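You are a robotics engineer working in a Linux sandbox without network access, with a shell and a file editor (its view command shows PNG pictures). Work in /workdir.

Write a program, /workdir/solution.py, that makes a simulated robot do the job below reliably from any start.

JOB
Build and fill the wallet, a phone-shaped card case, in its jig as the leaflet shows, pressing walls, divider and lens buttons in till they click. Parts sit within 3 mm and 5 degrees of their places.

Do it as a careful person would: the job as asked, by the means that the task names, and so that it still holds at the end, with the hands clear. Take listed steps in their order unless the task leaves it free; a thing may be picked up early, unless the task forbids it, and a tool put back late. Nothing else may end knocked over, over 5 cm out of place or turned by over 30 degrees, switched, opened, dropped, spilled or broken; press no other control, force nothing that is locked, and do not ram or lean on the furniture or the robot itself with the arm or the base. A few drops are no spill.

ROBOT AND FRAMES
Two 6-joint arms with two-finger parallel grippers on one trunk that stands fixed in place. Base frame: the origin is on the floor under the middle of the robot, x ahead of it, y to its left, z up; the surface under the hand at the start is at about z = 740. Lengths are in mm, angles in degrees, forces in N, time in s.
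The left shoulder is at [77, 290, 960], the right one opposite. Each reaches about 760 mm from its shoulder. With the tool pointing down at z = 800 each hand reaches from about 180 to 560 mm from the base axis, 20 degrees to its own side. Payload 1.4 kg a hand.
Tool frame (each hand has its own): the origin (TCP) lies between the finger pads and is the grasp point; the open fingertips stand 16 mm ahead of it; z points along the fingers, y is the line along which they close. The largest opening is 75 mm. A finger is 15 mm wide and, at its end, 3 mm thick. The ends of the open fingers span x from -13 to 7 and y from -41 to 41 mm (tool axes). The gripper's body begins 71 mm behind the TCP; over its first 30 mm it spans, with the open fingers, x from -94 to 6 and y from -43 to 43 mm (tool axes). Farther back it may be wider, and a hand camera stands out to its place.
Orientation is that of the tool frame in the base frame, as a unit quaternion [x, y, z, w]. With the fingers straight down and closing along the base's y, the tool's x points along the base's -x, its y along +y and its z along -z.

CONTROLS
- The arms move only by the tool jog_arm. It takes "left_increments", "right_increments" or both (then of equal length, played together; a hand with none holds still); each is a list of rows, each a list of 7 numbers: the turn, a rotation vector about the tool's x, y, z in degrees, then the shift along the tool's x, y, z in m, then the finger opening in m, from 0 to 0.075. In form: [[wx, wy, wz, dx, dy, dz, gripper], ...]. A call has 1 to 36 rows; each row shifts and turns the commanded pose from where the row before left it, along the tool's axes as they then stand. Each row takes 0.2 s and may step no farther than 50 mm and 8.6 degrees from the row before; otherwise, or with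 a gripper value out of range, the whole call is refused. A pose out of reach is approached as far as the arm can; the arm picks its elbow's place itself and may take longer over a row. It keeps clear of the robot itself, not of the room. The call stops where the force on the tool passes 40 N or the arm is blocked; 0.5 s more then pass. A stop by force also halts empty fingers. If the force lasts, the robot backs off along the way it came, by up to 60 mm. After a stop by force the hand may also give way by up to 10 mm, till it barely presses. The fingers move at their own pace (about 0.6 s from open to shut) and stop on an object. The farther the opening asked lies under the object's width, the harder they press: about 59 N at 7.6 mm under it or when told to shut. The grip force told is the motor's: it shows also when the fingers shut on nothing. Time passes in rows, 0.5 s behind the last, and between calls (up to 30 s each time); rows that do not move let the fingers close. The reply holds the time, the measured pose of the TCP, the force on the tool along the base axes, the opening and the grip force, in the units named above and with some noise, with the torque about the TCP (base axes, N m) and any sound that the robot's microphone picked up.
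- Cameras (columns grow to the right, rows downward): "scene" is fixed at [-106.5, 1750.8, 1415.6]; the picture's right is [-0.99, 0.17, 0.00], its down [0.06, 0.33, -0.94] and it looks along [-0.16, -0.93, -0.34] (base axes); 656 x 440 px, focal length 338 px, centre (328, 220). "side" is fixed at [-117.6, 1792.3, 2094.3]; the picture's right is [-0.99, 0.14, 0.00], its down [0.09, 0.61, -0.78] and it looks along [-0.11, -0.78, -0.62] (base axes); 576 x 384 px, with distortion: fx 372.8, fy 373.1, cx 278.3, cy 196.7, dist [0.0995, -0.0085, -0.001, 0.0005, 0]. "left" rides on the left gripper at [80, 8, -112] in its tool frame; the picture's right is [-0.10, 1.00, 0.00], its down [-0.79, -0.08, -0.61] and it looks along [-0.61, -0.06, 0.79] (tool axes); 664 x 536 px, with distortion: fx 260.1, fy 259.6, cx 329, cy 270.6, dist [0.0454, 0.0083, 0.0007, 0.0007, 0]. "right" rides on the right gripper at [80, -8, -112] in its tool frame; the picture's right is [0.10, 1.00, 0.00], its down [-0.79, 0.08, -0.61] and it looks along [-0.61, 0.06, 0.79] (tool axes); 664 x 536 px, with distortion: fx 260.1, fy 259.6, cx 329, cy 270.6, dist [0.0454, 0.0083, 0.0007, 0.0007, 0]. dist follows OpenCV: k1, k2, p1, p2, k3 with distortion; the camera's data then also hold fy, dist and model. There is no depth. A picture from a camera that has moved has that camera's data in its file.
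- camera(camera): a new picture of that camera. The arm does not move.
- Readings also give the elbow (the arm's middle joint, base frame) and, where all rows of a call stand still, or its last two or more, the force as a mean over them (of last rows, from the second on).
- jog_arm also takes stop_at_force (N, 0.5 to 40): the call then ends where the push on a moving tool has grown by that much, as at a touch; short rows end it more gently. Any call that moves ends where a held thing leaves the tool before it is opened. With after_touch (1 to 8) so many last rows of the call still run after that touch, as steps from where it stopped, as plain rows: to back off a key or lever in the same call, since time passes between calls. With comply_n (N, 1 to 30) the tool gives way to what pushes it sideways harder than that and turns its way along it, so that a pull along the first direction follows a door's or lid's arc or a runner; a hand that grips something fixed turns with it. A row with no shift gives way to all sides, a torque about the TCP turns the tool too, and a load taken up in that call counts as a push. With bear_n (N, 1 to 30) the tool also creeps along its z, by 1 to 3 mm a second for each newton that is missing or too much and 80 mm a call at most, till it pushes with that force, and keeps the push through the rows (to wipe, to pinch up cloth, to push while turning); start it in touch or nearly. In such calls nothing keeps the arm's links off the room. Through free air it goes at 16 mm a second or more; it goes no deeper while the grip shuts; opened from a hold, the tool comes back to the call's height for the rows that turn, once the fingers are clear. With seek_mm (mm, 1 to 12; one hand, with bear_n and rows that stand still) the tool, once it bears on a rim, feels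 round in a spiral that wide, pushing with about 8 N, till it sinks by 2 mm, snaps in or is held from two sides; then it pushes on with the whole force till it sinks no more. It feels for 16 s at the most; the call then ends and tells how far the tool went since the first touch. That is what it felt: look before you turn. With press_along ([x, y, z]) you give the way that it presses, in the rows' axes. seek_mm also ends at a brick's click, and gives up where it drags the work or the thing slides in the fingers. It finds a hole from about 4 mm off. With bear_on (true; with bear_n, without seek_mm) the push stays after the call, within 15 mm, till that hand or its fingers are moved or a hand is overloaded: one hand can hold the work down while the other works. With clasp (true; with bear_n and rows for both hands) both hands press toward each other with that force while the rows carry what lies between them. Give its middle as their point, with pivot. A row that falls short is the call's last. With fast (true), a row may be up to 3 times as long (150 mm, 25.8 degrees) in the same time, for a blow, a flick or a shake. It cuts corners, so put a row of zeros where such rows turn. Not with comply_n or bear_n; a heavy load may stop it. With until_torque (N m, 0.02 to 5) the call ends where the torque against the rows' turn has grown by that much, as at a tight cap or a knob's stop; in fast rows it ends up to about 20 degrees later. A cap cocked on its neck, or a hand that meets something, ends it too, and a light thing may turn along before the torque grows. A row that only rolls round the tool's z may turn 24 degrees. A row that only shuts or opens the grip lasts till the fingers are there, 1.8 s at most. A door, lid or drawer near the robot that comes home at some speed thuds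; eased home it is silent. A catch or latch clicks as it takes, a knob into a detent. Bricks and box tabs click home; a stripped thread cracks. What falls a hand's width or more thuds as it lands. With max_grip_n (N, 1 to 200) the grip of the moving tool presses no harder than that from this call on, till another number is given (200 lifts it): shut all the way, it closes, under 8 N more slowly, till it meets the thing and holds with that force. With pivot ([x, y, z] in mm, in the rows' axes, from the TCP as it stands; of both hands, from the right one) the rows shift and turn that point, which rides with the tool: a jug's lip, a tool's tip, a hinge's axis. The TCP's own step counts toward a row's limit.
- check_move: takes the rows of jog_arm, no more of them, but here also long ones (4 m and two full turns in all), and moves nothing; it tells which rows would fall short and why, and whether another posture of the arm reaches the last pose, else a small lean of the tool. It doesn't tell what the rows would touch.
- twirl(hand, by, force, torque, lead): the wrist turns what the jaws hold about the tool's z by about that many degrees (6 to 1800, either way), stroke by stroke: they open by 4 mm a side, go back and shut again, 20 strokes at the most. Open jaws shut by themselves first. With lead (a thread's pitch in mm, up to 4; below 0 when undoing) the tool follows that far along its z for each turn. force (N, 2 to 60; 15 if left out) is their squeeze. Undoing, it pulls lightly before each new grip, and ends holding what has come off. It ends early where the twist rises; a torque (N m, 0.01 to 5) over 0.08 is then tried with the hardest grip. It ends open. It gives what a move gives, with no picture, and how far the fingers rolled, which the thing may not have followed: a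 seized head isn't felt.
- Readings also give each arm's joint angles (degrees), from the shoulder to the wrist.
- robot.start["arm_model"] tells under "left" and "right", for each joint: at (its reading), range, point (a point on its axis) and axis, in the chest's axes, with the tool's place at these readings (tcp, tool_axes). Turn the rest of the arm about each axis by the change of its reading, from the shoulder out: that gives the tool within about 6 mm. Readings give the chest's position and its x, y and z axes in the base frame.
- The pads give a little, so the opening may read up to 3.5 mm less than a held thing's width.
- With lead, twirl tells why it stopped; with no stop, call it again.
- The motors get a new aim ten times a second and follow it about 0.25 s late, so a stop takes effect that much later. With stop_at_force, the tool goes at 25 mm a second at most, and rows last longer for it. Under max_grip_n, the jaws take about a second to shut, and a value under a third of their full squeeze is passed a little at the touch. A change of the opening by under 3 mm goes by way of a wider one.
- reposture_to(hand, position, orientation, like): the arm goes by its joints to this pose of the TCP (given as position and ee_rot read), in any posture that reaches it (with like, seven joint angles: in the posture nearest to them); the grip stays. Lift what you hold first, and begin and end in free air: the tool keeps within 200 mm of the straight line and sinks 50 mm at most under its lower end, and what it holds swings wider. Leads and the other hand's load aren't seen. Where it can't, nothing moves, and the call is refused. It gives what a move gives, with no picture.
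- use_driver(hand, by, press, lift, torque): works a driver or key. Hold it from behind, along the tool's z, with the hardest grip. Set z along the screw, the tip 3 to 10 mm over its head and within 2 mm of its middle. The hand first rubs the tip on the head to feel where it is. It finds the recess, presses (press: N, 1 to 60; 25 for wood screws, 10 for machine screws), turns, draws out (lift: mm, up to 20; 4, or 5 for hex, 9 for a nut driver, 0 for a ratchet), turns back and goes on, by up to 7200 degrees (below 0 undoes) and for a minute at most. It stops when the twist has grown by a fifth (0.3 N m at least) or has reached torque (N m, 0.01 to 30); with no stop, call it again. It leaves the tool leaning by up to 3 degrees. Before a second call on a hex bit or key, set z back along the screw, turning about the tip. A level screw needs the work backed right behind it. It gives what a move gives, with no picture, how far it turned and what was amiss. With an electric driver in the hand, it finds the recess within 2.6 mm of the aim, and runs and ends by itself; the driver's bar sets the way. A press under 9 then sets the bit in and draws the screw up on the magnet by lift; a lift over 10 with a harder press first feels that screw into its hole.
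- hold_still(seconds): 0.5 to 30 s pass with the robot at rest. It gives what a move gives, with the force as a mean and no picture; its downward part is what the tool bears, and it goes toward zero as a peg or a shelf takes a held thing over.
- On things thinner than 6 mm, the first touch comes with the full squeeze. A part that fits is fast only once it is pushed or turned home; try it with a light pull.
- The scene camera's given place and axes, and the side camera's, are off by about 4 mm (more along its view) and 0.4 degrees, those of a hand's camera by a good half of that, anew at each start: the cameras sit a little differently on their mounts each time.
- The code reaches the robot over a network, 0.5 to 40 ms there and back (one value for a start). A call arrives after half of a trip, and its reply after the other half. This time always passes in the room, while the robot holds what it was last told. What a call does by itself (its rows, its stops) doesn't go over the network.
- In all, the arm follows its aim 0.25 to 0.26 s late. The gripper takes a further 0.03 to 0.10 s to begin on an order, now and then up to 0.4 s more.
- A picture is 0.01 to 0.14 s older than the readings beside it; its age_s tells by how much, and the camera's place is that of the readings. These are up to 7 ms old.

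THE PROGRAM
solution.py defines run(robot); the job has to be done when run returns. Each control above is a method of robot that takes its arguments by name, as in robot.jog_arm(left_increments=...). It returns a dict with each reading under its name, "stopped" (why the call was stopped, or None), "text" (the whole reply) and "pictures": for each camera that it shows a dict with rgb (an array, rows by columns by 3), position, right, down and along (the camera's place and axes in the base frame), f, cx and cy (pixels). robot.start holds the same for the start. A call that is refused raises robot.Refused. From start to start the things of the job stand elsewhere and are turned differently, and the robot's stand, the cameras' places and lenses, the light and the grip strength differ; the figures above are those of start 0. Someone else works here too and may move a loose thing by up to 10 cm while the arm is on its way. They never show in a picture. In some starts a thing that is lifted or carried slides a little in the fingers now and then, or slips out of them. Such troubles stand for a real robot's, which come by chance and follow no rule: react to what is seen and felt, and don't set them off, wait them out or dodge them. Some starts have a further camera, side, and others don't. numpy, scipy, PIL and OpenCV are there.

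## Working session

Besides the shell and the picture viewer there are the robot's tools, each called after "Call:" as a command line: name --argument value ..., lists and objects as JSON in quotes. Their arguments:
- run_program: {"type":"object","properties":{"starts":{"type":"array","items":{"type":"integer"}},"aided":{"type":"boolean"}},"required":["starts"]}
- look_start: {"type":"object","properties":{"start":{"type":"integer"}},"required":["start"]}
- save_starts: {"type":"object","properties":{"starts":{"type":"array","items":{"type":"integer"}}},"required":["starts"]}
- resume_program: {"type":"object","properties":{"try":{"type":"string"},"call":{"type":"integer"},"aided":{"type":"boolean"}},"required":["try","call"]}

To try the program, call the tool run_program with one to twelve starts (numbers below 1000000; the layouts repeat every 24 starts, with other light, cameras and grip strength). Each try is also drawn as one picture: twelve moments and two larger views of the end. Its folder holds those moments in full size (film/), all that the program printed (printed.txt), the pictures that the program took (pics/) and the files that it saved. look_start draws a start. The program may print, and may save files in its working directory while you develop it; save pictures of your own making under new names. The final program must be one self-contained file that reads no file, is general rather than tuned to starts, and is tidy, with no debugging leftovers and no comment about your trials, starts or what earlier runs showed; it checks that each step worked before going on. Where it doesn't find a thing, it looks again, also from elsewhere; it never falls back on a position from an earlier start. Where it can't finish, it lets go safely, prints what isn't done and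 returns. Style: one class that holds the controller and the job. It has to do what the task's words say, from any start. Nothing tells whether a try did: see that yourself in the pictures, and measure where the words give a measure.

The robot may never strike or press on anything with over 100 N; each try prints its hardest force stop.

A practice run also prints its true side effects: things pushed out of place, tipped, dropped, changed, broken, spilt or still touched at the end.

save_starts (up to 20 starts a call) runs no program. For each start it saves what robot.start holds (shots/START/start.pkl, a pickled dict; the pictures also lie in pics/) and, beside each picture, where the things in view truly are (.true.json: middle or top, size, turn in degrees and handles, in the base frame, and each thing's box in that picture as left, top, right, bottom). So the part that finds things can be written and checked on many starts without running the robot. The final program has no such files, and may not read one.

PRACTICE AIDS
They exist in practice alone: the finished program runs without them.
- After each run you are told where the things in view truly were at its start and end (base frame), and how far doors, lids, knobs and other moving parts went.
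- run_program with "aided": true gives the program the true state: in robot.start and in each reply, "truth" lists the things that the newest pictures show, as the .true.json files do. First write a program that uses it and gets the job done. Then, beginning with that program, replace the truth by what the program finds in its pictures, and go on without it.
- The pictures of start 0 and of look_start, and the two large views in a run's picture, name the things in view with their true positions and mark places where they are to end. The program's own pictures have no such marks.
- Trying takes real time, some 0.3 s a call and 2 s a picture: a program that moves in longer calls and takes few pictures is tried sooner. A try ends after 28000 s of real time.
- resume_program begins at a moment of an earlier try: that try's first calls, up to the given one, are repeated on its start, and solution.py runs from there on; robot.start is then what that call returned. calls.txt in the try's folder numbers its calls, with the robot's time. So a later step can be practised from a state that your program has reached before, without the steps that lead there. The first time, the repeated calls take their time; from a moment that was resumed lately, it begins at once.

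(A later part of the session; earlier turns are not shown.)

```bash
cd /workdir && cat src/a_geom.py src/b_parts.py
```

```text
"""Builds and fills the card case wallet with two soft arms.

Lengths are in mm and angles in degrees. Poses are 4 x 4 matrices. Unless a name says
otherwise they are in the board's frame: x along the parts board toward its cards, y across
it toward the leaflet, z the height over the floor.

The joint readings are some degrees off, so the hand cameras do the measuring: each picture
is located by the edges of the board, and each part by its own edges in those pictures.
"""
import itertools
from types import SimpleNamespace as Record

import cv2
import numpy as np
from scipy.spatial.transform import Rotation


# ---------------------------------------------------------------- poses

def rot(v):
    return cv2.Rodrigues(np.radians(np.asarray(v, float)))[0]


def rotvec(T):
    return np.degrees(cv2.Rodrigues(np.ascontiguousarray(T[:3, :3]))[0].ravel())


def frame(p=(0, 0, 0), R=np.eye(3)):
    T = np.eye(4)
    T[:3, :3], T[:3, 3] = R, p
    return T


def shift(x=0, y=0, z=0):
    return frame((x, y, z))


def turn(x=0, y=0, z=0):
    return frame(R=rot((x, y, z)))


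def inv(T):
    return frame(-T[:3, :3].T @ T[:3, 3], T[:3, :3].T)


def apply(T, points):
    return np.asarray(points, float) @ T[:3, :3].T + T[:3, 3]


def norm(v):
    return np.linalg.norm(v, axis=-1)


def unit(v):
    return v / (norm(v)[..., None] + 1e-12)


def nudge(T, d):
    """T shifted by d[:3] and turned about its own origin by d[3:], both in the outer axes."""
    return frame(T[:3, 3] + d[:3], rot(d[3:]) @ T[:3, :3])


def offset(T, T0):
    """The nudge that takes T0 to T."""
    return np.r_[T[:3, 3] - T0[:3, 3], rotvec(T[:3, :3] @ T0[:3, :3].T)]


def near(T, T0, mm, degrees):
    d = offset(T, T0)
    return norm(d[:3]) <= mm and norm(d[3:]) <= degrees


def lean(T):
    """The angle between a pose's z and the vertical."""
    return np.degrees(np.arccos(np.clip(T[2, 2], -1, 1)))


def heading(T):
    return np.degrees(np.arctan2(T[1, 0] - T[0, 1], T[0, 0] + T[1, 1]))


# ---------------------------------------------------------------- shapes

def arc(x, y, r, start, end, n=5):
    a = np.radians(np.linspace(start, end, n + 1))
    return np.c_[x + r * np.cos(a), y + r * np.sin(a)]


def box(x, y, w, h, r=0, n=5):
    """A rectangle about (x, y); r rounds its corners in n steps."""
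    corners = enumerate(((1, -1), (1, 1), (-1, 1), (-1, -1)))
    return np.vstack([arc(x + i * (w / 2 - r), y + j * (h / 2 - r), r, 90 * k - 90, 90 * k, n if r else 0)
                      for k, (i, j) in corners])


def notched(x, y, w, h, cut, side=1):
    """A rectangle with one corner cut off."""
    w, h = w / 2, h / 2
    return np.array([(w, -h), (w, h - cut), (w - cut, h), (-w, h), (-w, -h)]) * (1, side) + (x, y)


def disc(x, y, r):
    return arc(x, y, r, 0, 360, 20)[:-1]


def make_shape(*layers, pitch=2.0):
    """A rigid thing of layers (outlines, bottom, top, colour), with points along all its edges."""
    shape = Record(layers=[])
    points, along = [], []
    for rings, z0, z1, colour in layers:
        start = np.vstack(rings)
        run = np.vstack([np.roll(r, -1, 0) - r for r in rings])
        before = np.vstack([r - np.roll(r, 1, 0) for r in rings])
        shape.layers.append(Record(start=start, run=run, colour=np.array(colour, float),
                                   lo=np.r_[start.min(0), z0], hi=np.r_[start.max(0), z1]))
        for p, d, b in zip(start, run, before):
            n = norm(d) / pitch
            n = max(1, round(min(n, 20 + n / 3)))
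            for z in (z0, z1) if z1 - z0 > 1.2 else (z1,):
                points += [(*(p + d * (i + .5) / n), z) for i in range(n)]
                along += [(*unit(d), 0)] * n
            if z1 - z0 > 2 and unit(d) @ unit(b) < .8:
                n = max(1, round((z1 - z0) / pitch))
                points += [(*p, z0 + (z1 - z0) * (i + .5) / n) for i in range(n)]
                along += [(0, 0, 1)] * n
    shape.points, shape.along = np.array(points), np.array(along, float)
    shape.lo = np.min([layer.lo for layer in shape.layers], 0)
    shape.hi = np.max([layer.hi for layer in shape.layers], 0)
    return shape


def cast(shape, origin, rays, depth):
    """Shortens depth to where each ray meets the shape; gives those rays' mask, colours and normals."""
    hit, colours, normals = np.zeros(len(rays), bool), np.zeros_like(rays), np.zeros_like(rays)
    per = 1 / np.where(np.abs(rays) < 1e-9, 1e-9, rays)

    def crossing(bounds, k):
        a, b = (bounds.lo - origin - .01) * per[k], (bounds.hi - origin + .01) * per[k]
        enter, leave = np.minimum(a, b).max(1), np.maximum(a, b).min(1)
        return k[(enter <= leave) & (enter < depth[k]) & (leave > 0)]

    some = crossing(shape, np.arange(len(rays)))
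    for layer in shape.layers if len(some) else ():
        k = crossing(layer, some)
        if not len(k):
            continue
        d, e, w = rays[k], layer.run, layer.start - origin[:2]
        across = d[:, :1] * e[:, 1] - d[:, 1:2] * e[:, 0]
        across[np.abs(across) < 1e-12] = 1e-12
        side = (w[:, 0] * e[:, 1] - w[:, 1] * e[:, 0]) / across
        share = (w[:, 0] * d[:, 1:2] - w[:, 1] * d[:, :1]) / across
        on = (share >= 0) & (share < 1)
        cap = (np.where(d[:, 2] < 0, layer.hi[2], layer.lo[2]) - origin[2]) * per[k, 2]
        cap[((on & (side > cap[:, None])).sum(1) % 2 == 0) | (cap <= 0)] = np.inf
        z = origin[2] + side * d[:, 2:]
        side = np.where(on & (z >= layer.lo[2]) & (z <= layer.hi[2]) & (side > 0), side, np.inf)
        facing = np.c_[unit(e[side.argmin(1)])[:, ::-1] * (1, -1), np.zeros(len(k))]
        facing[cap <= side.min(1)] = (0, 0, 1)
        facing *= -np.sign((facing * d).sum(1))[:, None]
        first = np.minimum(cap, side.min(1))
        nearer = first < depth[k]
        k = k[nearer]
        depth[k], colours[k], normals[k], hit[k] = first[nearer], layer.colour, facing[nearer], True
    return hit, colours, normals


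def clearance(shape, points, limit=15.):
    """How far each point lies outside the shape (below 0: inside), up to limit."""
    out = np.full(len(points), limit)
    some = np.flatnonzero(((points > shape.lo - limit) & (points < shape.hi + limit)).all(1))
    for layer in shape.layers if len(some) else ():
        k = some[((points[some] > layer.lo - limit) & (points[some] < layer.hi + limit)).all(1)]
        if not len(k):
            continue
        w, e = points[k, None, :2] - layer.start, layer.run
        share = np.clip((w * e).sum(2) / (e * e).sum(1), 0, 1)
        flat = norm(w - share[..., None] * e).min(1)
        spans = (w[..., 1] < 0) != (w[..., 1] < e[:, 1])
        left = (e[:, 0] * w[..., 1] > e[:, 1] * w[..., 0]) == (e[:, 1] > 0)
        flat[(spans & left).sum(1) % 2 == 1] *= -1
        high = np.maximum(layer.lo[2] - points[k, 2], points[k, 2] - layer.hi[2])
        apart = np.where((flat > 0) & (high > 0), np.hypot(flat, high), np.maximum(flat, high))
        out[k] = np.minimum(out[k], apart)
    return out



# ---------------------------------------------------------------- the kit

TABLE, GREY, DARK, WHITE = (42, 42, 46), (80, 80, 88), (55, 55, 58), (215, 215, 220)
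TABLE_Z, BOARD_Z, BACK_Z, STAND_Z = 740., 749., 753.4, 756.
WALL, WALL_HEIGHT, TAB, TAB_HEIGHT = 4.4, 7.8, 2.4, 2.4
OUTLINE = box(0, 0, 162.2, 76.2, 11)


def board_shape():
    corner = np.array([(89.6, 46.6), (59, 46.6), (59, 38.3), (81.3, 38.3), (81.3, 16), (89.6, 16)])
    racks = [[box(-205.2, y, 115.2, 10.5), box(-237.2, y, 20.5, 3.1), box(-173.2, y, 20.5, 3.1)] for y in (92, 52)]
    racks += [[box(-205.2, 12, 69.1, 10.5), box(-205.2, 12, 22.5, 3.1)],
              [box(-245.3, -68, 30.6, 79)], [box(-175.2, -68, 30.6, 79)]]
    return make_shape(([box(0, 0, 619.4, 248.4)], TABLE_Z, BOARD_Z, GREY),
                      *[([corner * sides], BOARD_Z, 752.5, DARK) for sides in itertools.product((-1, 1), repeat=2)],
                      *[(rings, BOARD_Z, 754, DARK) for rings in racks],
                      *[([box(150.1, y, 18.1, 18.1), box(150.1, y, 12, 12)], BOARD_Z, 754, (125, 125, 130))
                        for y in (-30, -85)])


def back_shape():
    slots = [box(x, y, 20.5, 3.1) for x in (-32, 32) for y in (-34.3, 34.3)]
    slots += [box(-77.3, 0, 3.1, 32.4), box(77.3, 15, 3.1, 12.4), box(77.3, -15, 3.1, 12.4), box(31, 0, 3.1, 22.5)]
    return make_shape(([OUTLINE, *slots, notched(54, 0, 36.7, 58.7, 7.2)], 750.8, BACK_Z, WHITE),
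                      ([box(54, 0, 40, 62)], 750.7, 750.8, (175, 175, 180)),
                      ([OUTLINE], BOARD_Z, 750.7, (135, 135, 140)))


def insert_shape():
    outline = notched(0, 0, 36.1, 58.1, 7.2)
    pin = np.array([(-14.7, -25.3), (.7, -25.3), (.7, -21.25), (14.5, -21.25), (14.5, -17.95), (.7, -17.95),
                    (.7, -13.9), (-14.7, -13.9)])
    return make_shape(([outline, box(-1.5, 17, 26.4, 16.4), box(-1.5, -2.05, 26.4, 16.4), pin], 4.7, 6, (215, 195, 160)),
                      ([box(0, -1, 32, 53)], 4.6, 4.7, (160, 142, 112)), ([outline], 0, 4.6, (215, 195, 160)))


def sim_shape(colour):
    return make_shape(([notched(0, 0, 25, 15, 3, -1)], 0, .8, colour))


def pin_shape():
    return make_shape(([box(0, 0, 14, 10, 2.5, 3)], 0, 2.4, (225, 110, 45)), ([box(13, 0, 12, 1.2)], .6, 1.7, (180, 180, 185)))


def card_shape(colour):
    return make_shape(([box(0, 0, 85.6, 54, 3, 3)], 0, .8, colour))


def cover_shape():
    holes = [disc(56, y, 5.8) for y in (-12, 12)]
    return make_shape(([OUTLINE], 0, 4, (50, 80, 140)), ([box(56, 0, 26, 54, 7, 1), *holes], 4, 10, (170, 170, 178)))


def strip_shape(length, height, tabs):
    return make_shape(([box(0, 0, length, WALL)], 0, height, WHITE),
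                      ([box(x, 0, size, TAB) for x, size in tabs], -TAB_HEIGHT, 0, WHITE))


def end_wall_shape(colour, tabs, shelf=0):
    """Along x like a strip, with its arms toward +y."""
    w, r, t = 36.55, 9.2, WALL
    ring = np.vstack([(w, 22.3), (w - t, 22.3), arc(w - r, r - t / 2, r - t, 0, -90, 3),
                      arc(r - w, r - t / 2, r - t, -90, -180, 3), (t - w, 22.3), (-w, 22.3),
                      arc(r - w, r - t / 2, r, 180, 270, 3), arc(w - r, r - t / 2, r, 270, 360, 3)])
    layers = [([ring], 0, WALL_HEIGHT, colour), ([box(x, 0, size, TAB) for x, size in tabs], -TAB_HEIGHT, 0, colour)]
    if shelf:
        layers.append(([box(0, (shelf + t / 2) / 2, 2 * (w - t), shelf - t / 2)], 0, 5.7, colour))
    return make_shape(*layers)


def lens_shape():
    return make_shape(([disc(0, 0, 5.7)], 7, 7.05, (40, 70, 130)), ([disc(0, 0, 8.45)], 0, 7, (32, 32, 35)),
                      ([disc(0, 0, 5.3)], -4, 0, WHITE))


def make_parts():
    """The parts in the leaflet's order, each with its seat and, where it has one, its stand on the board."""
    def part(name, kind, shape, seat, stand=None):
        pose = None if stand is None else shift(*stand[:2], STAND_Z) @ turn(z=stand[2])
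        return Record(name=name, kind=kind, shape=shape, seat=seat, pose=pose, landmark=pose is not None, done=False)

    long_wall, lens = strip_shape(109, WALL_HEIGHT, ((-32, 19.8), (32, 19.8))), lens_shape()
    return [part('insert', 'insert', insert_shape(), shift(54, 0, 750.8), (0, 84, 90)),
            part('eject pin', 'pin', pin_shape(), shift(47, -19.6, 755.5), (51.4, -88, 0)),
            part('green sim', 'sim', sim_shape((50, 140, 80)), shift(52.5, -2.05, 755.5), (0, -88, 0)),
            part('red sim', 'sim', sim_shape((185, 60, 50)), shift(52.5, 17, 755.5), (-55, -88, 0)),
            part('divider', 'strip', strip_shape(63, 6, ((0, 21.8),)), shift(31, 0, BACK_Z) @ turn(z=90)),
            part('far long wall', 'strip', long_wall, shift(0, 34.3, BACK_Z)),
            part('near long wall', 'strip', long_wall, shift(0, -34.3, BACK_Z)),
            part('grey end wall', 'end', end_wall_shape((135, 135, 142), ((0, 31.7),), 14.3),
                 shift(-77.3, 0, BACK_Z) @ turn(z=-90)),
            part('white end wall', 'end', end_wall_shape(WHITE, ((-15, 11.7), (15, 11.7))),
                 shift(77.3, 0, BACK_Z) @ turn(z=90)),
            part('yellow card', 'card', card_shape((220, 175, 50)), shift(-17, 0, BACK_Z), (250, -92, 0)),
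            part('purple card', 'card', card_shape((115, 60, 155)), shift(-17, 0, BACK_Z + .8), (250, -12, 0)),
            part('cover', 'cover', cover_shape(), shift(0, 0, BACK_Z + WALL_HEIGHT), (203, 80, 0)),
            part('far lens', 'lens', lens, shift(56, 12, BACK_Z + WALL_HEIGHT + 10)),
            part('near lens', 'lens', lens, shift(56, -12, BACK_Z + WALL_HEIGHT + 10))]
```

```bash
cd /workdir && cat src/c_vision.py
```

```text
# ---------------------------------------------------------------- pictures

def make_view(picture):
    """A picture with its lens; read is where the joints put the camera, pose where it truly is."""
    rgb = picture['rgb']
    axes = np.array([picture['right'], picture['down'], picture['along']]).T
    read = frame(picture['position'], Rotation.from_matrix(axes).as_matrix())
    lens = np.array([[picture['f'], 0, picture['cx']], [0, picture.get('fy', picture['f']), picture['cy']], [0, 0, 1]])
    return Record(rgb=rgb, image=cv2.GaussianBlur(rgb.astype(np.float32), (0, 0), .6), lens=lens,
                  dist=np.array(picture.get('dist', np.zeros(5)), float), size=np.array(rgb.shape[1::-1]),
                  hidden=np.zeros(rgb.shape[:2], np.uint8), read=read, pose=read, trust=0.)


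def project(view, points, pose=None):
    q = apply(inv(view.pose if pose is None else pose), points)
    z = np.maximum(q[..., 2], 1e-3)
    x, y = np.clip(q[..., 0] / z, -2, 2), np.clip(q[..., 1] / z, -2, 2)
    k1, k2, p1, p2, k3 = view.dist
    r = x * x + y * y
    gain = np.maximum(1 + r * (k1 + r * (k2 + r * k3)), .7)
    x, y = x * gain + 2 * p1 * x * y + p2 * (r + 2 * x * x), y * gain + p1 * (r + 2 * y * y) + 2 * p2 * x * y
    return np.stack([x * view.lens[0, 0] + view.lens[0, 2], y * view.lens[1, 1] + view.lens[1, 2]], -1)


def rays_at(view, pixels):
    q = cv2.undistortPoints(np.asarray(pixels, float).reshape(-1, 1, 2), view.lens, view.dist).reshape(-1, 2)
    return unit(np.c_[q, np.ones(len(q))] @ view.pose[:3, :3].T)


def on_plane(view, pixels, z):
    rays, origin = rays_at(view, pixels), view.pose[:3, 3]
    return origin + rays * ((z - origin[2]) / np.minimum(rays[:, 2], -1e-3))[:, None]


def sample(image, pixels):
    """The image at a two-dimensional array of pixels."""
    return cv2.remap(image, pixels.astype(np.float32), None, cv2.INTER_CUBIC, borderMode=cv2.BORDER_REPLICATE)


def hide_hand(view, mount, gap):
    """Marks what the camera's own hand covers."""
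    for side, hull in itertools.product((-1, 1), FINGER):
        pixels = project(view, (np.array(hull) + (0, gap / 2, 0)) * (1, side, 1), mount)
        cv2.fillConvexPoly(view.hidden, cv2.convexHull(pixels.round().astype(np.int32)), 1)
    view.hidden[int(project(view, np.array((6., 0, -56)), mount)[1]):] = 1
    view.hidden = cv2.dilate(view.hidden, np.ones((5, 5), np.uint8))


def shows(view, pixels):
    q = np.clip(pixels.round().astype(int), 0, view.size - 1)
    return ((pixels > 4) & (pixels < view.size - 5)).all(-1) & (view.hidden[q[..., 1], q[..., 0]] == 0)


def trace(origin, rays, things):
    """For each ray: how far it gets, the colour that it should show, and the index of the thing that it meets."""
    depth, colour, who = np.full(len(rays), 1e6), np.tile(np.array(TABLE, float), (len(rays), 1)), np.full(len(rays), -1)
    for i, thing in enumerate(things):
        hit, colours, normals = cast(thing.shape, apply(inv(thing.pose), origin), rays @ thing.pose[:3, :3], depth)
        light = .55 + .45 * np.clip(normals[hit] @ thing.pose[2, :3], -.3, 1)
        colour[hit], who[hit] = colours[hit] * light[:, None], i
    return depth, colour, who


def edge_normals(view, points, along, pixels):
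    return unit(project(view, points + .2 * along) - pixels)[:, ::-1] * (1, -1)


def visible_edges(view, thing, others, contrast=12):
    """The thing's edge points that the view should show (own frame), and the colour step across each."""
    points = apply(thing.pose, thing.shape.points)
    pixels = project(view, points)
    k = np.flatnonzero(shows(view, pixels))
    step = np.zeros((0, 3))
    if len(k):
        across = .35 * edge_normals(view, points[k], thing.shape.along[k] @ thing.pose[:3, :3].T, pixels[k])
        rays = rays_at(view, np.vstack([pixels[k] + across, pixels[k] - across]))
        depth, colour, who = trace(view.pose[:3, 3], rays, [thing] + [t for t in others if t is not thing])
        far, step = norm(points[k] - view.pose[:3, 3]), colour[:len(k)] - colour[len(k):]
        good = (depth.reshape(2, -1).min(0) > far * .995 - 1.2) & (who.reshape(2, -1) == 0).any(0)
        good &= norm(step) > contrast
        k, step = k[good], step[good]
    return Record(points=thing.shape.points[k], along=thing.shape.along[k], step=step)


def match_edges(view, points, along, step, reach):
    """Looks across each edge point for its colour step. Gives the miss in pixels, the step's strength,
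    and the pixels that the point moves across its edge for each mm along x, y and z."""
    pixels = project(view, points)
    across = edge_normals(view, points, along, pixels)
    at = np.arange(-np.ceil(reach) - 1.5, np.ceil(reach) + 1.6, .5)
    line, aside = pixels[:, None] + at[:, None] * across[:, None], .8 * (across[:, ::-1] * (1, -1))[:, None]
    profile = sum(sample(view.image, line + i * aside) for i in (-1, 0, 1)) / 3
    profile = np.einsum('nkc,nc->nk', profile, unit(step))
    slope = profile[:, 2:] - profile[:, :-2]
    before, here, after, at = slope[:, :-2], slope[:, 1:-1], slope[:, 2:], at[2:-2]
    merit = np.minimum(here, .25 * norm(step)[:, None] + .2 * here) * np.exp(-.5 * (at / reach) ** 2)
    merit *= (here >= before) & (here >= after) & (here > 0)
    best = np.arange(len(points)), merit.argmax(1)
    found = merit[best] > 0
    miss = at[best[1]] + .25 * (before - after)[best] / np.minimum((before - 2 * here + after)[best], -1e-6)
    moves = np.stack([((project(view, points + .05 * e) - pixels) * across).sum(1) / .05 for e in np.eye(3)], 1)
    return miss * found, here[best] * found, moves


def stiffness(pose, mm, degrees):
    """The weight of a belief that a pose holds to so many mm and degrees, along and about its own axes."""
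    axes = np.kron(np.eye(2), pose[:3, :3])
    return axes @ np.diag(np.r_[np.broadcast_to(mm, 3), np.broadcast_to(degrees, 3)] ** -2.) @ axes.T


def solve_edges(levers, miss, strength, moves, reach, belief, wish):
    """The nudge that best closes the misses, drawn toward wish by belief; and how well each point then fits."""
    J = np.c_[moves, np.radians(np.cross(levers, moves))]
    d, clear = np.zeros(6), np.clip(strength / 12, 0, 1) ** 2
    for r in (1.8 * reach, 1.2 * reach, .85 * reach):
        w = clear * np.clip(1 - ((miss - J @ d) / r) ** 2, 0, 1) ** 2
        weight = J.T @ (J * w[:, None]) + belief
        d = np.linalg.solve(weight, J.T @ (w * miss) + belief @ wish)
    return d, np.clip(strength / 8, 0, 1) * np.exp(-.5 * ((miss - J @ d) / .6) ** 2), weight


def locate_camera(view, pose, guess, marks, things, reaches, belief):
    """Moves the camera from pose till the marks' edges fit. The result's trust tells how many of them do."""
    view = Record(**{**vars(view), 'pose': pose, 'trust': 0., 'weight': belief})
    for i, reach in enumerate(reaches):
        if i in (0, len(reaches) - 2):
            seen = [(t.pose, visible_edges(view, t, things)) for t in marks]
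            points = np.vstack([apply(T, e.points) for T, e in seen])
            along = np.vstack([e.along @ T[:3, :3].T for T, e in seen])
            step = np.vstack([e.step for _, e in seen])
        if len(points) < 30:
            return view
        miss, strength, moves = match_edges(view, points, along, step, reach)
        d, fits, view.weight = solve_edges(points - view.pose[:3, 3], miss, strength, -moves, reach,
                                           belief, offset(guess, view.pose))
        view.pose = nudge(view.pose, d)
    view.trust = np.average(fits, weights=np.minimum(norm(step), 100))
    return view


def fit_shape(shape, pose, views, others, reaches, belief, contrast=12):
    """Moves a shape from pose till its edges fit the views. The result's share tells how many of them do."""
    thing = Record(shape=shape, pose=pose, share=0., count=0, weight=belief)
    for i, reach in enumerate(reaches):
        if i % 3 == 0 or i == len(reaches) - 1:
            seen = [(v, visible_edges(v, thing, others, contrast)) for v in views]
            seen = [(v, e) for v, e in seen if len(e.points)]
        if not seen:
            thing.share = 0.
            return thing
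        R = thing.pose[:3, :3]
        found = [match_edges(v, apply(thing.pose, e.points), e.along @ R.T, e.step, reach) for v, e in seen]
        levers = np.vstack([e.points for _, e in seen]) @ R.T
        d, fits, thing.weight = solve_edges(levers, *map(np.concatenate, zip(*found)), reach,
                                            belief, offset(pose, thing.pose))
        thing.pose = nudge(thing.pose, d)
    thing.share = np.average(fits, weights=np.minimum(norm(np.vstack([e.step for _, e in seen])), 100))
    thing.count = fits.sum()
    return thing



def overhead(view, grid):
    """The view's colours at a grid of points, and which of these it shows."""
    pixels = project(view, grid)
    ahead = unit(grid - view.pose[:3, 3]) @ view.pose[:3, 2] > .45
    return sample(view.image, pixels), shows(view, pixels) & ahead


def level_grid(x, y, pitch, z):
    xs, ys = np.meshgrid(np.arange(*x, pitch), np.arange(*y, pitch))
    return np.dstack([xs, ys, np.full(xs.shape, float(z))])


def search_board(view, things, pitch=4.):
    """The shift and turn on the table that lay a plan of the things best on the view, and how alike they then are."""
    plan = level_grid((-330, 330), (-140, 140), pitch, BOARD_Z)
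    above = np.array((0, 0, 1e5))
    plan = np.sqrt(trace(above, unit(plan.reshape(-1, 3) - above), things)[1]).reshape(plan.shape).astype(np.float32)
    plan, grid, best = cv2.GaussianBlur(plan, (0, 0), 1.5), level_grid((-640, 640), (-520, 520), pitch, BOARD_Z), (-1, None)
    for angle in range(-180, 180, 4):
        colours, shown = overhead(view, apply(turn(z=angle), grid))
        colours[~shown] = GREY
        alike = cv2.matchTemplate(cv2.GaussianBlur(np.sqrt(np.abs(colours)), (0, 0), 1.5), plan, cv2.TM_CCOEFF)
        alike *= np.maximum(cv2.matchTemplate(np.sqrt(np.abs(colours)), plan, cv2.TM_CCOEFF_NORMED), 0)
        _, top, _, (i, j) = cv2.minMaxLoc(alike)
        if top > best[0]:
            best = top, turn(z=angle) @ shift(*grid[j, i, :2] + (330, 140))
    return best[1]


def search_camera(view, guess, spread, marks, things):
    """Locates the camera about a guess with this spread, from several beginnings where that is wide."""
    values, axes = np.linalg.eigh(spread)
    steps, view.pose = (axes * np.sqrt(values)).T, guess
    probes = on_plane(view, view.size * [(.25, .15), (.75, .15), (.25, .45), (.75, .45)], BOARD_Z)
    probes = guess[:3, 3] + unit(probes - guess[:3, 3]) * np.minimum(norm(probes - guess[:3, 3]), 500)[:, None]
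    swing = np.array([(project(view, probes, nudge(guess, d)) - project(view, probes)).ravel() for d in steps]) / 2
    mix, pixels, _ = np.linalg.svd(swing, full_matrices=False)
    first = np.clip(2.5 * norm(pixels), 2.5, 18)
    reaches = (*np.geomspace(first, 1.2, int(2 + 2.4 * np.log(first))), 1.2)
    beginnings = [np.zeros(6)]
    for size, step in zip(pixels[:3], mix.T @ steps):
        beginnings += [i * step for i in (-1.2, 1.2) if size > 4]
    best = None
    for d in beginnings:
        found = locate_camera(view, nudge(guess, d), guess, marks, things, reaches, np.linalg.inv(spread))
        best = found if best is None or found.trust > best.trust else best
        if best.trust > .65:
            break
    return best
```

```bash
cd /workdir && cat src/d_arm.py src/d_grasp.py
```

```text
# ---------------------------------------------------------------- an arm

DOWN, TIP = turn(y=180), shift(3, 0, 12)
JOINT_RANGE = np.array([(-100, 100), (-88, 118), (-88, 85), (-178, -2), (-88, 88), (-118, 118)], float)
FRICTION = np.array([.2, .75, .3, .15, .25, .22])    # how far a joint trails its aim, in degrees
SCATTER = np.array([.07, .13, .15, .14, .09, .1])    # how surely it stops, in degrees
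SPRING = np.radians([80, 80, 80, 10, 10, 10])        # N m for each degree that it is held back

# What may be wrong with an arm's readings, as standard deviations: for each joint its zero, its sag, its
# backlash and what changes from place to place; and where the shoulder sits.
ARM_DOUBT = np.r_[[1.6] * 6, .5, 1, 1, 1, .7, .4, [.1] * 6, [.25] * 6, [2] * 3]
PLAY = slice(18, 24)


def arm_frames(side, q):
    """The shoulder, the elbow, the wrist's two joints and the tool (base frame); side is 1 on the left, else -1."""
    shoulder = frame((60, 300 * side, 960), rot((0, 0, q[0]))) @ frame((20, 0, 0), rot((0, q[1], 0)))
    elbow = shoulder @ frame((0, 0, 264), rot((0, q[2], 0)))
    pitch = elbow @ frame((245, 0, 60), rot((0, q[3], 0)))
    wrist = pitch @ frame((0, 0, -74), rot((q[4], 0, 0)) @ rot((0, 0, q[5])))
    return shoulder, elbow, pitch, wrist, wrist @ frame((-44, 0, -166.3), DOWN[:3, :3])


def arm_jacobian(side, q, point):
    """How a point of the tool's frame shifts and the tool turns for a degree of each joint (base frame)."""
    shoulder, elbow, pitch, wrist, tool = arm_frames(side, q)
    axes = np.array([(0, 0, 1), shoulder[:3, 1], elbow[:3, 1], pitch[:3, 1], pitch[:3, 0], wrist[:3, 2]])
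    pivots = np.array([(60, 300 * side, 960), shoulder[:3, 3], elbow[:3, 3], pitch[:3, 3], wrist[:3, 3], wrist[:3, 3]])
    return np.c_[np.radians(np.cross(axes, apply(tool, point) - pivots)), axes].T


def read_joints(side, angles, position):
    """The joint readings in this file's signs, refined by the finer reading of the tool's place."""
    q = (np.delete(np.array(angles, float), 2) - (0, 0, 90, 90, 90, 0)) * (-side, 1, 1, 1, side, side)
    J = arm_jacobian(side, q, (0, 0, 0))[:3]
    return q + J.T @ np.linalg.solve(J @ J.T + 3 * np.eye(3), position - arm_frames(side, q)[-1][:3, 3])


def arm_joints(side, T):
    """The joint angles for a tool pose in the base frame; beyond reach the elbow's angle leaves its range."""
    x, y, z = apply(T, (-44, 0, -166.3)) - (60, 300 * side, 960)
    yaw = np.degrees(np.arctan2(y, x))
    M = rot((0, 0, -yaw)) @ T[:3, :3] @ DOWN[:3, :3]
    pitch = np.arctan2(M[0, 2], M[2, 2])
    out, up, forearm = np.hypot(x, y) - 20 + 74 * np.sin(pitch), z + 74 * np.cos(pitch), np.hypot(245, 60)
    reach = (out * out + up * up - 264 ** 2 - forearm ** 2) / (2 * 264 * forearm)
    bend = np.arccos(np.clip(reach, -1, 1))
    shoulder = np.arctan2(out, up) - np.arctan2(forearm * np.sin(bend), 264 + forearm * np.cos(bend))
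    elbow = bend - np.arctan2(245, 60) - 10 * max(reach - 1, 0)
    return np.r_[yaw, np.degrees((shoulder, elbow, pitch - shoulder - elbow, -np.arcsin(np.clip(M[1, 2], -1, 1)),
                                  np.arctan2(M[1, 0], M[1, 1])))]


def joint_room(q):
    """Degrees to the nearest joint limit; the straight elbow counts as one."""
    return min((q - JOINT_RANGE[:, 0]).min(), (JOINT_RANGE[:, 1] - q).min(), (q[2] + 76) / 4)


def joint_error(errors, q, pull):
    """How far the joints truly are from their readings q; pull is the way that each was last drawn."""
    upper, fore, hand, across = np.sin(np.radians((q[1], q[1] + q[2] + 76, -q[1:4].sum(), q[4])))
    load = (q[0] / 60, upper + .7 * fore + .25 * hand - 1.2, fore + .35 * hand - .8, hand, across, q[5] / 90)
    return errors[:6] + errors[6:12] * load + errors[12:18] * pull + errors[PLAY]


# A finger as two hulls in the tool's frame, y counted outward from its pad.
FINGER = (((7, 0, 15), (7, 2.3, 15), (-2, 0, 15), (-12, 0, 5), (6, 7.5, -6), (6, 1, -6), (-20, 0, -4)),
          ((6, 7.5, -6), (5, 27, -40), (5, 28, -50), (5, 27, -62), (5, 4, -62), (-46, 0, -43), (-20, 0, -4), (6, 1, -6)))


def finger_edges(gap):
    """Points on the outline of both fingertips, the way that each edge runs, and which finger it is on."""
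    points = [(7 - s, 2.45 + 4.85 * s, 14.8 - 22 * s) for s in np.linspace(.1, .85, 14)] + [(7, y, 14.8) for y in (.6, 1, 1.3)]
    along = [(-1, 4.85, -22)] * 14 + [(0, 1, 0)] * 3
    side = np.repeat((1, -1), len(points))
    mirror = np.c_[np.ones(len(side)), side, np.ones(len(side))]
    return (np.tile(points, (2, 1)) + (0, gap / 2, 0)) * mirror, unit(np.tile(along, (2, 1)) * mirror) * side[:, None], side


def fit_mount(mount, shots):
    """Corrects a camera's place on its hand from (view, gap) pairs of the fingers before something bright."""
    tip, d = np.array((7., 0, 16)), np.zeros(7)
    belief = np.diag(np.array((3, 3, 3, .3, .3, .3, .4)) ** -2.)
    for reach in (8, 6, 4, 2.5, 1.5, 1.2, 1.2):
        weight, pull, fits = belief.copy(), -belief @ d, []
        for view, gap in shots:
            points, along, side = finger_edges(gap + 2 * d[6])
            points = (points - tip) @ rot(d[3:6]).T + tip + d[:3]
            step = np.full((len(side), 3), 80.)
            miss, strength, moves = match_edges(Record(**{**vars(view), 'pose': mount}), points, along, step, reach)
            J = np.c_[moves, np.radians(np.cross(points - tip, moves)), moves[:, 1] * side]
            w = 2 * np.clip(strength / 25, 0, 1) ** 2 * np.clip(1 - (miss / reach / 1.5) ** 2, 0, 1) ** 2
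            weight, pull = weight + J.T @ (J * w[:, None]), pull + J.T @ (w * miss)
            fits += list((strength > 15) & (np.abs(miss) < .5))
        d += np.linalg.solve(weight, pull)
    return inv(frame(tip + d[:3], rot(d[3:6])) @ frame(-tip)) @ mount, np.mean(fits)


def finger_points():
    heights = np.array((16, 14, 12, 9, 6, 2, -3, -10, -20, -32, -45, -60))
    backs = np.interp(heights, (-43, -10, 6, 16), (-46, -25, -12, -1.5))
    outers = np.interp(heights, (-40, -6, 16), (27, 7.3, 2.5))
    return np.array([(x, y, z) for z, back, outer in zip(heights, backs, outers)
                     for x in np.linspace(back, 7, 5 if z > 10 else 7) for y in (0, outer)])


FINGER_POINTS = finger_points()
BODY_POINTS = np.array([*itertools.product((-94, -60, -25, 8), (-48, -24, 0, 24, 48), (-70, -100)),
                        *itertools.product((-80, -8), (-35, 35), (-135, -190)),
                        *itertools.product((40, 65, 98), (-30, 0, 30), (-96, -135))], float)


def hand_points(gap):
    """Points all over a hand, in the tool's frame."""
    finger = FINGER_POINTS + (0, gap / 2, 0)
    return np.vstack([finger, finger * (1, -1, 1), BODY_POINTS])


def arm_spine(side, q):
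    """Points along an arm's links (base frame) that have about 45 mm of arm round them."""
    shoulder, elbow, pitch, wrist, tool = arm_frames(side, q)
    return np.vstack([np.linspace(shoulder[:3, 3], elbow[:3, 3], 4), apply(elbow, np.linspace((30, 0, 60), (245, 0, 60), 5)),
                      apply(pitch, [(25, 0, -50)]), apply(tool, [(-44, 0, -166), (-44, 0, -115)])])


# ---------------------------------------------------------------- grasps

SAFE_Z = 795.
DROP = {'insert': 1.5, 'pin': 2, 'sim': 2.8, 'card': 3.5}    # how far over its seat a part may be let go


def pinches(part):
    """Where the fingertips may hold a part: (x, y, height of their ends, turn about z, width, cost)."""
    if part.kind == 'insert':
        return [(0, y, 2, 90, 36.1, abs(y) / 8) for y in (-8, 0, 8)] + [(-2, 0, 2, 0, 58.1, .5)]
    if part.kind == 'pin':
        return [(0, 0, .2, 0, 10, 0)]
    if part.kind == 'sim':
        return [(0, 0, -.7, 0, 15, 0), (0, .5, -.7, 90, 25, .5)]
    if part.kind == 'card':
        return [(x, 0, -1.2, 0, 54, abs(x) / 8) for x in (-15, 0, 15)]
    if part.kind == 'cover':
        return [(56, 0, 5, 90, 26, 0), (56, 0, 5, 0, 54, 1)]
    if part.kind == 'lens':
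        return [(0, 0, 2, angle, 16.9, 0) for angle in range(0, 180, 15)]
    half, inner = part.shape.hi[0], 14.3 if 'grey' in part.name else WALL / 2
    return [(x, (inner - WALL / 2) / 2, z, 0, inner + WALL / 2, (x / 10) ** 2 + z / 2)
            for x in np.arange(-40, 41, 8) if abs(x) < half - 12 for z in (2.2, 3.8)]


def tool_at(x, y, z, angle, tilt):
    """The tool pose with the fingers' lower ends at a point; tilt leans the hand toward its camera."""
    lift = 4 * (np.cos(np.radians(tilt)) + abs(np.sin(np.radians(tilt))))
    return shift(x, y, z + lift) @ turn(z=angle) @ turn(y=-tilt) @ DOWN @ inv(TIP)


def holds(part):
    """The poses that the part may have in the tool's frame, with their widths and costs."""
    return [(inv(tool_at(x, y, z, angle + flip, tilt)), width, cost)
            for x, y, z, angle, width, cost in pinches(part) for flip in (0, 180) for tilt in np.arange(-30, 46, 7.5)]


def awkward(pose):
    """How unwelcome a tool pose's lean is."""
    tilt, roll = np.degrees(np.arcsin(np.clip((-pose[2, 0], pose[2, 1]), -1, 1)))
    return np.inf if pose[2, 2] > -.6 else (tilt / 20) ** 2 + (roll / 15) ** 2
```

```bash
cd /workdir && cat src/e_ctrl.py
```

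```text
# ---------------------------------------------------------------- the controller

class WalletBuilder:
    """Two arms, what is known about them and the parts, and the job."""

    def __init__(self, robot):
        self.robot = robot
        self.arms = [Record(name=name, side=side, own=slice(first, first + len(ARM_DOUBT)), q=None, pull=np.zeros(6),
                            lag=np.zeros(6), opening=75., held=None)
                     for name, side, first in (('left', 1, 3), ('right', -1, 3 + len(ARM_DOUBT)))]
        self.errors = np.r_[450, 0, -90, np.zeros(2 * len(ARM_DOUBT))]
        self.doubt = np.diag(np.r_[20, 20, 3, ARM_DOUBT, ARM_DOUBT] ** 2)
        self.note(robot.start)
        for arm in self.arms:
            arm.aim = arm.q
            arm.mount = arm.given_mount = inv(arm_frames(arm.side, arm.q)[-1]) @ make_view(robot.start['pictures'][arm.name]).read
        self.board, self.back = Record(shape=board_shape(), pose=np.eye(4)), Record(shape=back_shape(), pose=np.eye(4))
        self.parts, self.scenery = make_parts(), []

    # ------------------------------------------------------------ where the hands are

    def note(self, reply):
        """Takes over a reply's readings."""
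        self.reply = reply
        for arm in self.arms:
            self.note_joints(arm, read_joints(arm.side, reply[arm.name + '_joint angles'], reply[arm.name + '_position']))
            arm.gap, arm.force = reply[arm.name + '_finger_gap'], np.array(reply[arm.name + '_force'], float)

    def note_joints(self, arm, q):
        """The farther an arm has moved, the less is left of what was learnt about it on the spot."""
        if arm.q is not None:
            moved = np.maximum(np.abs(q - arm.q) - .1, 0)
            kept, k = np.exp(-(moved + moved.mean()) / 60), np.arange(len(self.errors))[arm.own][PLAY]
            self.errors[k] *= kept
            self.doubt[k] *= kept[:, None]
            self.doubt[:, k] *= kept
            self.doubt[k, k] += ARM_DOUBT[PLAY] ** 2 * (1 - kept ** 2)
        arm.q = q

    def board_pose(self, errors=None):
        x, y, angle = (self.errors if errors is None else errors)[:3]
        return frame((x, y, 0), rot((0, 0, angle)))

    def tool(self, arm, q=None, errors=None):
        """Where the tool truly is at the joint readings q."""
        q, errors = arm.q if q is None else q, self.errors if errors is None else errors
        own = errors[arm.own]
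        return inv(self.board_pose(errors)) @ shift(*own[-3:]) @ arm_frames(arm.side, q + joint_error(own, q, arm.pull))[-1]

    def joints(self, arm, pose):
        """The joint readings at which the tool truly has this pose."""
        own = self.errors[arm.own]
        true = arm_joints(arm.side, shift(*-own[-3:]) @ self.board_pose() @ pose)
        return true - joint_error(own, true - joint_error(own, true, arm.pull), arm.pull)

    # ------------------------------------------------------------ looking

    def things(self):
        return [self.board, self.back] + [part for part in self.parts if part.pose is not None]

    def picture(self, arm):
        view = make_view(self.robot.camera(camera=arm.name)['pictures'][arm.name])
        hide_hand(view, arm.mount, arm.gap)
        view.pose = self.tool(arm) @ arm.mount
        return view

    def look(self, arm):
        view = self.picture(arm)
        self.locate(arm, view)
        return view

    def locate(self, arm, view):
        """Finds from the board's edges where the camera was, and learns from that how the joints err."""
        guess = self.tool(arm) @ arm.mount
        own = np.arange(len(self.errors))[arm.own]
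        H = np.zeros((6, len(self.errors)))
        for k in (0, 1, 2, *own):
            H[:, k] = offset(self.tool(arm, errors=self.errors + .01 * np.eye(len(self.errors))[k]) @ arm.mount, guess) / .01
        upset = np.zeros(len(self.errors))
        upset[:3], upset[own[PLAY]] = (4, 4, 1), .5
        marks = [self.board, self.back] + [part for part in self.parts if part.landmark]
        best = None
        for doubt in (self.doubt, self.doubt + np.diag(upset ** 2)):
            spread = H @ doubt @ H.T + np.diag([.2 ** 2] * 3 + [.05 ** 2] * 3)
            found = search_camera(view, guess, spread, marks, self.things())
            if best is None or found.trust > best[0].trust + .1:
                best = found, doubt, spread
            if best[0].trust > .6:
                break
        found, doubt, spread = best
        view.pose, view.trust, view.spread = guess, found.trust, spread
        if found.trust > .4:
            gain = doubt @ H.T @ np.linalg.inv(spread)
            view.pose, view.spread = found.pose, np.linalg.inv(found.weight)
            self.errors = self.errors + gain @ offset(found.pose, guess)
            self.doubt = doubt - gain @ (spread - view.spread) @ gain.T
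            self.errors += gain @ offset(found.pose, self.tool(arm) @ arm.mount)

    def find_board(self, arm):
        """Searches the whole table for the board."""
        view = self.picture(arm)
        found = self.board_pose() @ search_board(view, self.things())
        self.errors[:3] = *found[:2, 3], heading(found)
        self.doubt[:3], self.doubt[:, :3] = 0, 0
        self.doubt[:3, :3] = np.diag((25., 25, 4)) ** 2
        self.locate(arm, view)
        return view

    # ------------------------------------------------------------ moving

    def other(self, arm):
        return self.arms[arm is self.arms[0]]

    def jog(self, arm, aims, **options):
        """Sends the arm's aim through these joint angles, a row or more for each. False where it was stopped."""
        rows, last = [], arm_frames(arm.side, arm.aim)[-1]
        for arm.aim in aims:
            pose = arm_frames(arm.side, arm.aim)[-1]
            step, last = inv(last) @ pose, pose
            spin, n = rotvec(step), int(max(norm(step[:3, 3]) / 45, norm(rotvec(step)) / 8)) + 1
            rows += [[*spin / n, *step[:3, 3] @ rot(spin * i / n) / n / 1000, arm.opening / 1000] for i in range(n)]
        for first in range(0, len(rows), 36):
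            self.note(self.robot.jog_arm(**{arm.name + '_increments': np.array(rows[first:first + 36]).tolist()}, **options))
            if self.reply['stopped'] or 'short by' in self.reply['text']:
                arm.aim, arm.pull, arm.lag = arm.q, np.zeros(6), np.zeros(6)
                return False
        return True

    def drive(self, arm, path, **options):
        """Moves through joint readings in free air, leading each joint by what holds it back."""
        q, aims, moved = arm.q, [arm.aim], np.zeros(6, bool)
        for goal in path:
            moves = np.abs(goal - q) > .04
            q, arm.pull, moved = np.where(moves, goal, q), np.where(moves, np.sign(goal - q), arm.pull), moved | moves
            aims.append(np.where(moves, np.clip(q + arm.pull * FRICTION + arm.lag, *JOINT_RANGE.T), aims[-1]))
        if not self.jog(arm, aims[1:] + aims[-1:], **options):
            return False
        arm.lag = arm.lag + moved * np.clip(q - arm.q, -.8, .8) / 2
        return True

    def line(self, arm, start, end, step):
        """Joint readings along a straight line, step mm apart."""
        d = offset(end, start)
        n = int(max(norm(d[:3]), 5 * norm(d[3:])) / step) + 1
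        return [self.joints(arm, nudge(start, d * (i + 1) / n)) for i in range(n)]

    def glide(self, arm, pose, step=12., **options):
        return self.drive(arm, self.line(arm, self.tool(arm), pose, step), **options)

    def settle(self, arm, pose, within, point=TIP[:3, 3], tries=6):
        """Brings a point of the tool to where pose has it, within so many mm along the board's axes and degrees
        about them. The joints stick and slip, so only those that are off are sent again, each with a run-up."""
        to_board = np.kron(np.eye(2), self.board_pose()[:3, :3].T)
        for attempt in range(tries + 1):
            miss = offset(pose @ shift(*point), self.tool(arm) @ shift(*point)) / within
            if np.abs(miss).max() < 1 or attempt == tries:
                return np.abs(miss).max() < 1
            J = to_board @ arm_jacobian(arm.side, arm.q, point) / np.array(within)[:, None]
            choices = []
            for used in list(itertools.product((0, 1), repeat=6))[1:]:
                change = np.linalg.solve((J * used).T @ (J * used) + .02 * np.eye(6), (J * used).T @ miss)
                choices.append((4 * norm(miss - J @ change) ** 2 + ((J * used * SCATTER) ** 2).sum(), used, change))
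            _, used, change = min(choices, key=lambda choice: choice[0])
            way = np.where(np.abs(J[2] * within[2]) > 1.2, -np.sign(J[2]), np.where(change < 0, -1, 1))
            run_up = way * used * np.maximum(.45, change * way)
            if not self.drive(arm, [arm.q + change - run_up * share for share in (1, 1, .6, .25, 0)]):
                return False

    def set_opening(self, arm, opening, **options):
        arm.opening = float(np.clip(opening, 0, 75))
        return self.jog(arm, [arm.aim], **options)

    def push(self, arm, newtons, point):
        """What to add to the aim for a point of the tool to press straight down with this force."""
        return -np.degrees(arm_jacobian(arm.side, arm.q, point)[2]) * newtons / 1000 / SPRING

    # ------------------------------------------------------------ keeping clear

    def body(self, arm, gap=None):
        """Points on the hand and on what it holds, in the tool's frame."""
        points = hand_points(arm.gap if gap is None else gap)
        return points if arm.held is None else np.vstack([points, apply(arm.hold, arm.held.shape.points[::6])])

    def room(self, points, but=()):
        """How far these points stay from the table, the leaflet and the things on the table."""
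        least = min(points[:, 2].min() - TABLE_Z, 15.)
        for thing in self.things() + self.scenery:
            if not any(thing is t for t in but):
                least = min(least, clearance(thing.shape, apply(inv(thing.pose), points)).min())
        return least

    def route(self, arm, pose):
        """Joint readings for the way to a pose: up, over everything, and down."""
        start, goal, points = self.tool(arm), self.joints(arm, pose), self.body(arm)
        n = int(max(np.abs(goal - arm.q).max() / 7.5, norm(pose[:3, 3] - start[:3, 3]) / 40)) + 1
        over = [self.tool(arm, arm.q + (goal - arm.q) * i / n) for i in range(n + 1)]
        over = [shift(z=max(0, SAFE_Z - apply(T, points)[:, 2].min())) @ T for T in over]
        up, down = self.line(arm, start, over[0], 20), self.line(arm, over[-1], pose, 15)
        return up + [self.joints(arm, T) for T in over] + [self.joints(arm, over[-1])] + down

    def travel(self, arm, pose):
        arm.aim, arm.lag = arm.q + arm.pull * FRICTION, np.zeros(6)
        return self.drive(arm, self.route(arm, pose))

    def rest(self, arm):
        pose = inv(self.board_pose()) @ shift(250, 340 * arm.side, 960) @ DOWN
        if not near(self.tool(arm), pose, 40, 20):
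            self.travel(arm, pose)

    def calibrate(self, arm):
        """Finds the fingertips in the hand's camera, against the white back."""
        arm.opening = 60.
        self.travel(arm, shift(-12, -10, 800) @ turn(z=90) @ turn(y=-15) @ DOWN)
        shots = [(self.look(arm), arm.gap)]
        self.set_opening(arm, 10)
        shots.append((self.picture(arm), arm.gap))
        arm.mount, share = fit_mount(arm.given_mount, shots)
        self.locate(arm, shots[1][0])
        return share

    # ------------------------------------------------------------ choosing a grasp

    def strain(self, arm, pose):
        """How unwelcome a tool pose is to the arm; infinite where it can't get there or 30 mm above."""
        room = min(joint_room(self.joints(arm, shift(z=z) @ pose)) for z in (0, 30))
        return np.inf if room < 2.5 else 30 / room

    def crowding(self, part, pose, gap):
        """How unwelcome it is that the hand comes down to this pose so near to other things."""
        points = apply(pose, hand_points(gap))
        fingers, body = points[:-len(BODY_POINTS)], points[-len(BODY_POINTS):]
        room = min(self.room(np.vstack([fingers, fingers + (0, 0, 3), fingers + (0, 0, 8)]), [part]), self.room(body) - 6)
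        return np.inf if room < 0 else 4 * max(0, 1 - room / 2.5) ** 2

    def plan(self, part, goals, arms=None):
        """The best way to take a part so that the same grasp can put it at one of the goals."""
        options = []
        for arm, (hold, width, cost) in itertools.product(arms or self.arms, holds(part)):
            pick = part.pose @ inv(hold)
            cost += self.strain(arm, pick) + awkward(pick)
            if cost < np.inf:
                placings = [(self.strain(arm, goal @ inv(hold)) + awkward(goal @ inv(hold)), goal) for goal in goals]
                options += [Record(arm=arm, hold=hold, width=width, pick=pick, goal=goal, cost=cost + more)
                            for more, goal in sorted(placings, key=lambda p: p[0])[:3] if more < np.inf]
        best = None
        for option in sorted(options, key=lambda o: o.cost):
            if best and option.cost >= best.cost:
                break
            crowding, option.opening = min((self.crowding(part, option.pick, option.width + spare) + more, option.width + spare)
                                           for spare, more in ((11, 0), (6, 1.5)))
            placing = shift(z=DROP.get(part.kind, 0)) @ option.goal @ inv(option.hold)
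            option.cost += crowding + self.crowding(part, placing, option.width + 1)
            if option.cost < (best.cost if best else np.inf):
                best = option
        return best

    # ------------------------------------------------------------ taking

    def refit(self, part, views, mm, degrees, reaches=(5, 3.5, 2.5, 1.8, 1.3, 1.2)):
        """Fits a part to the views about its known pose, which is trusted to so many mm and degrees."""
        others = [t for t in self.things() if t is not part]
        return fit_shape(part.shape, part.pose, views, others, reaches, stiffness(part.pose, mm, degrees))
```

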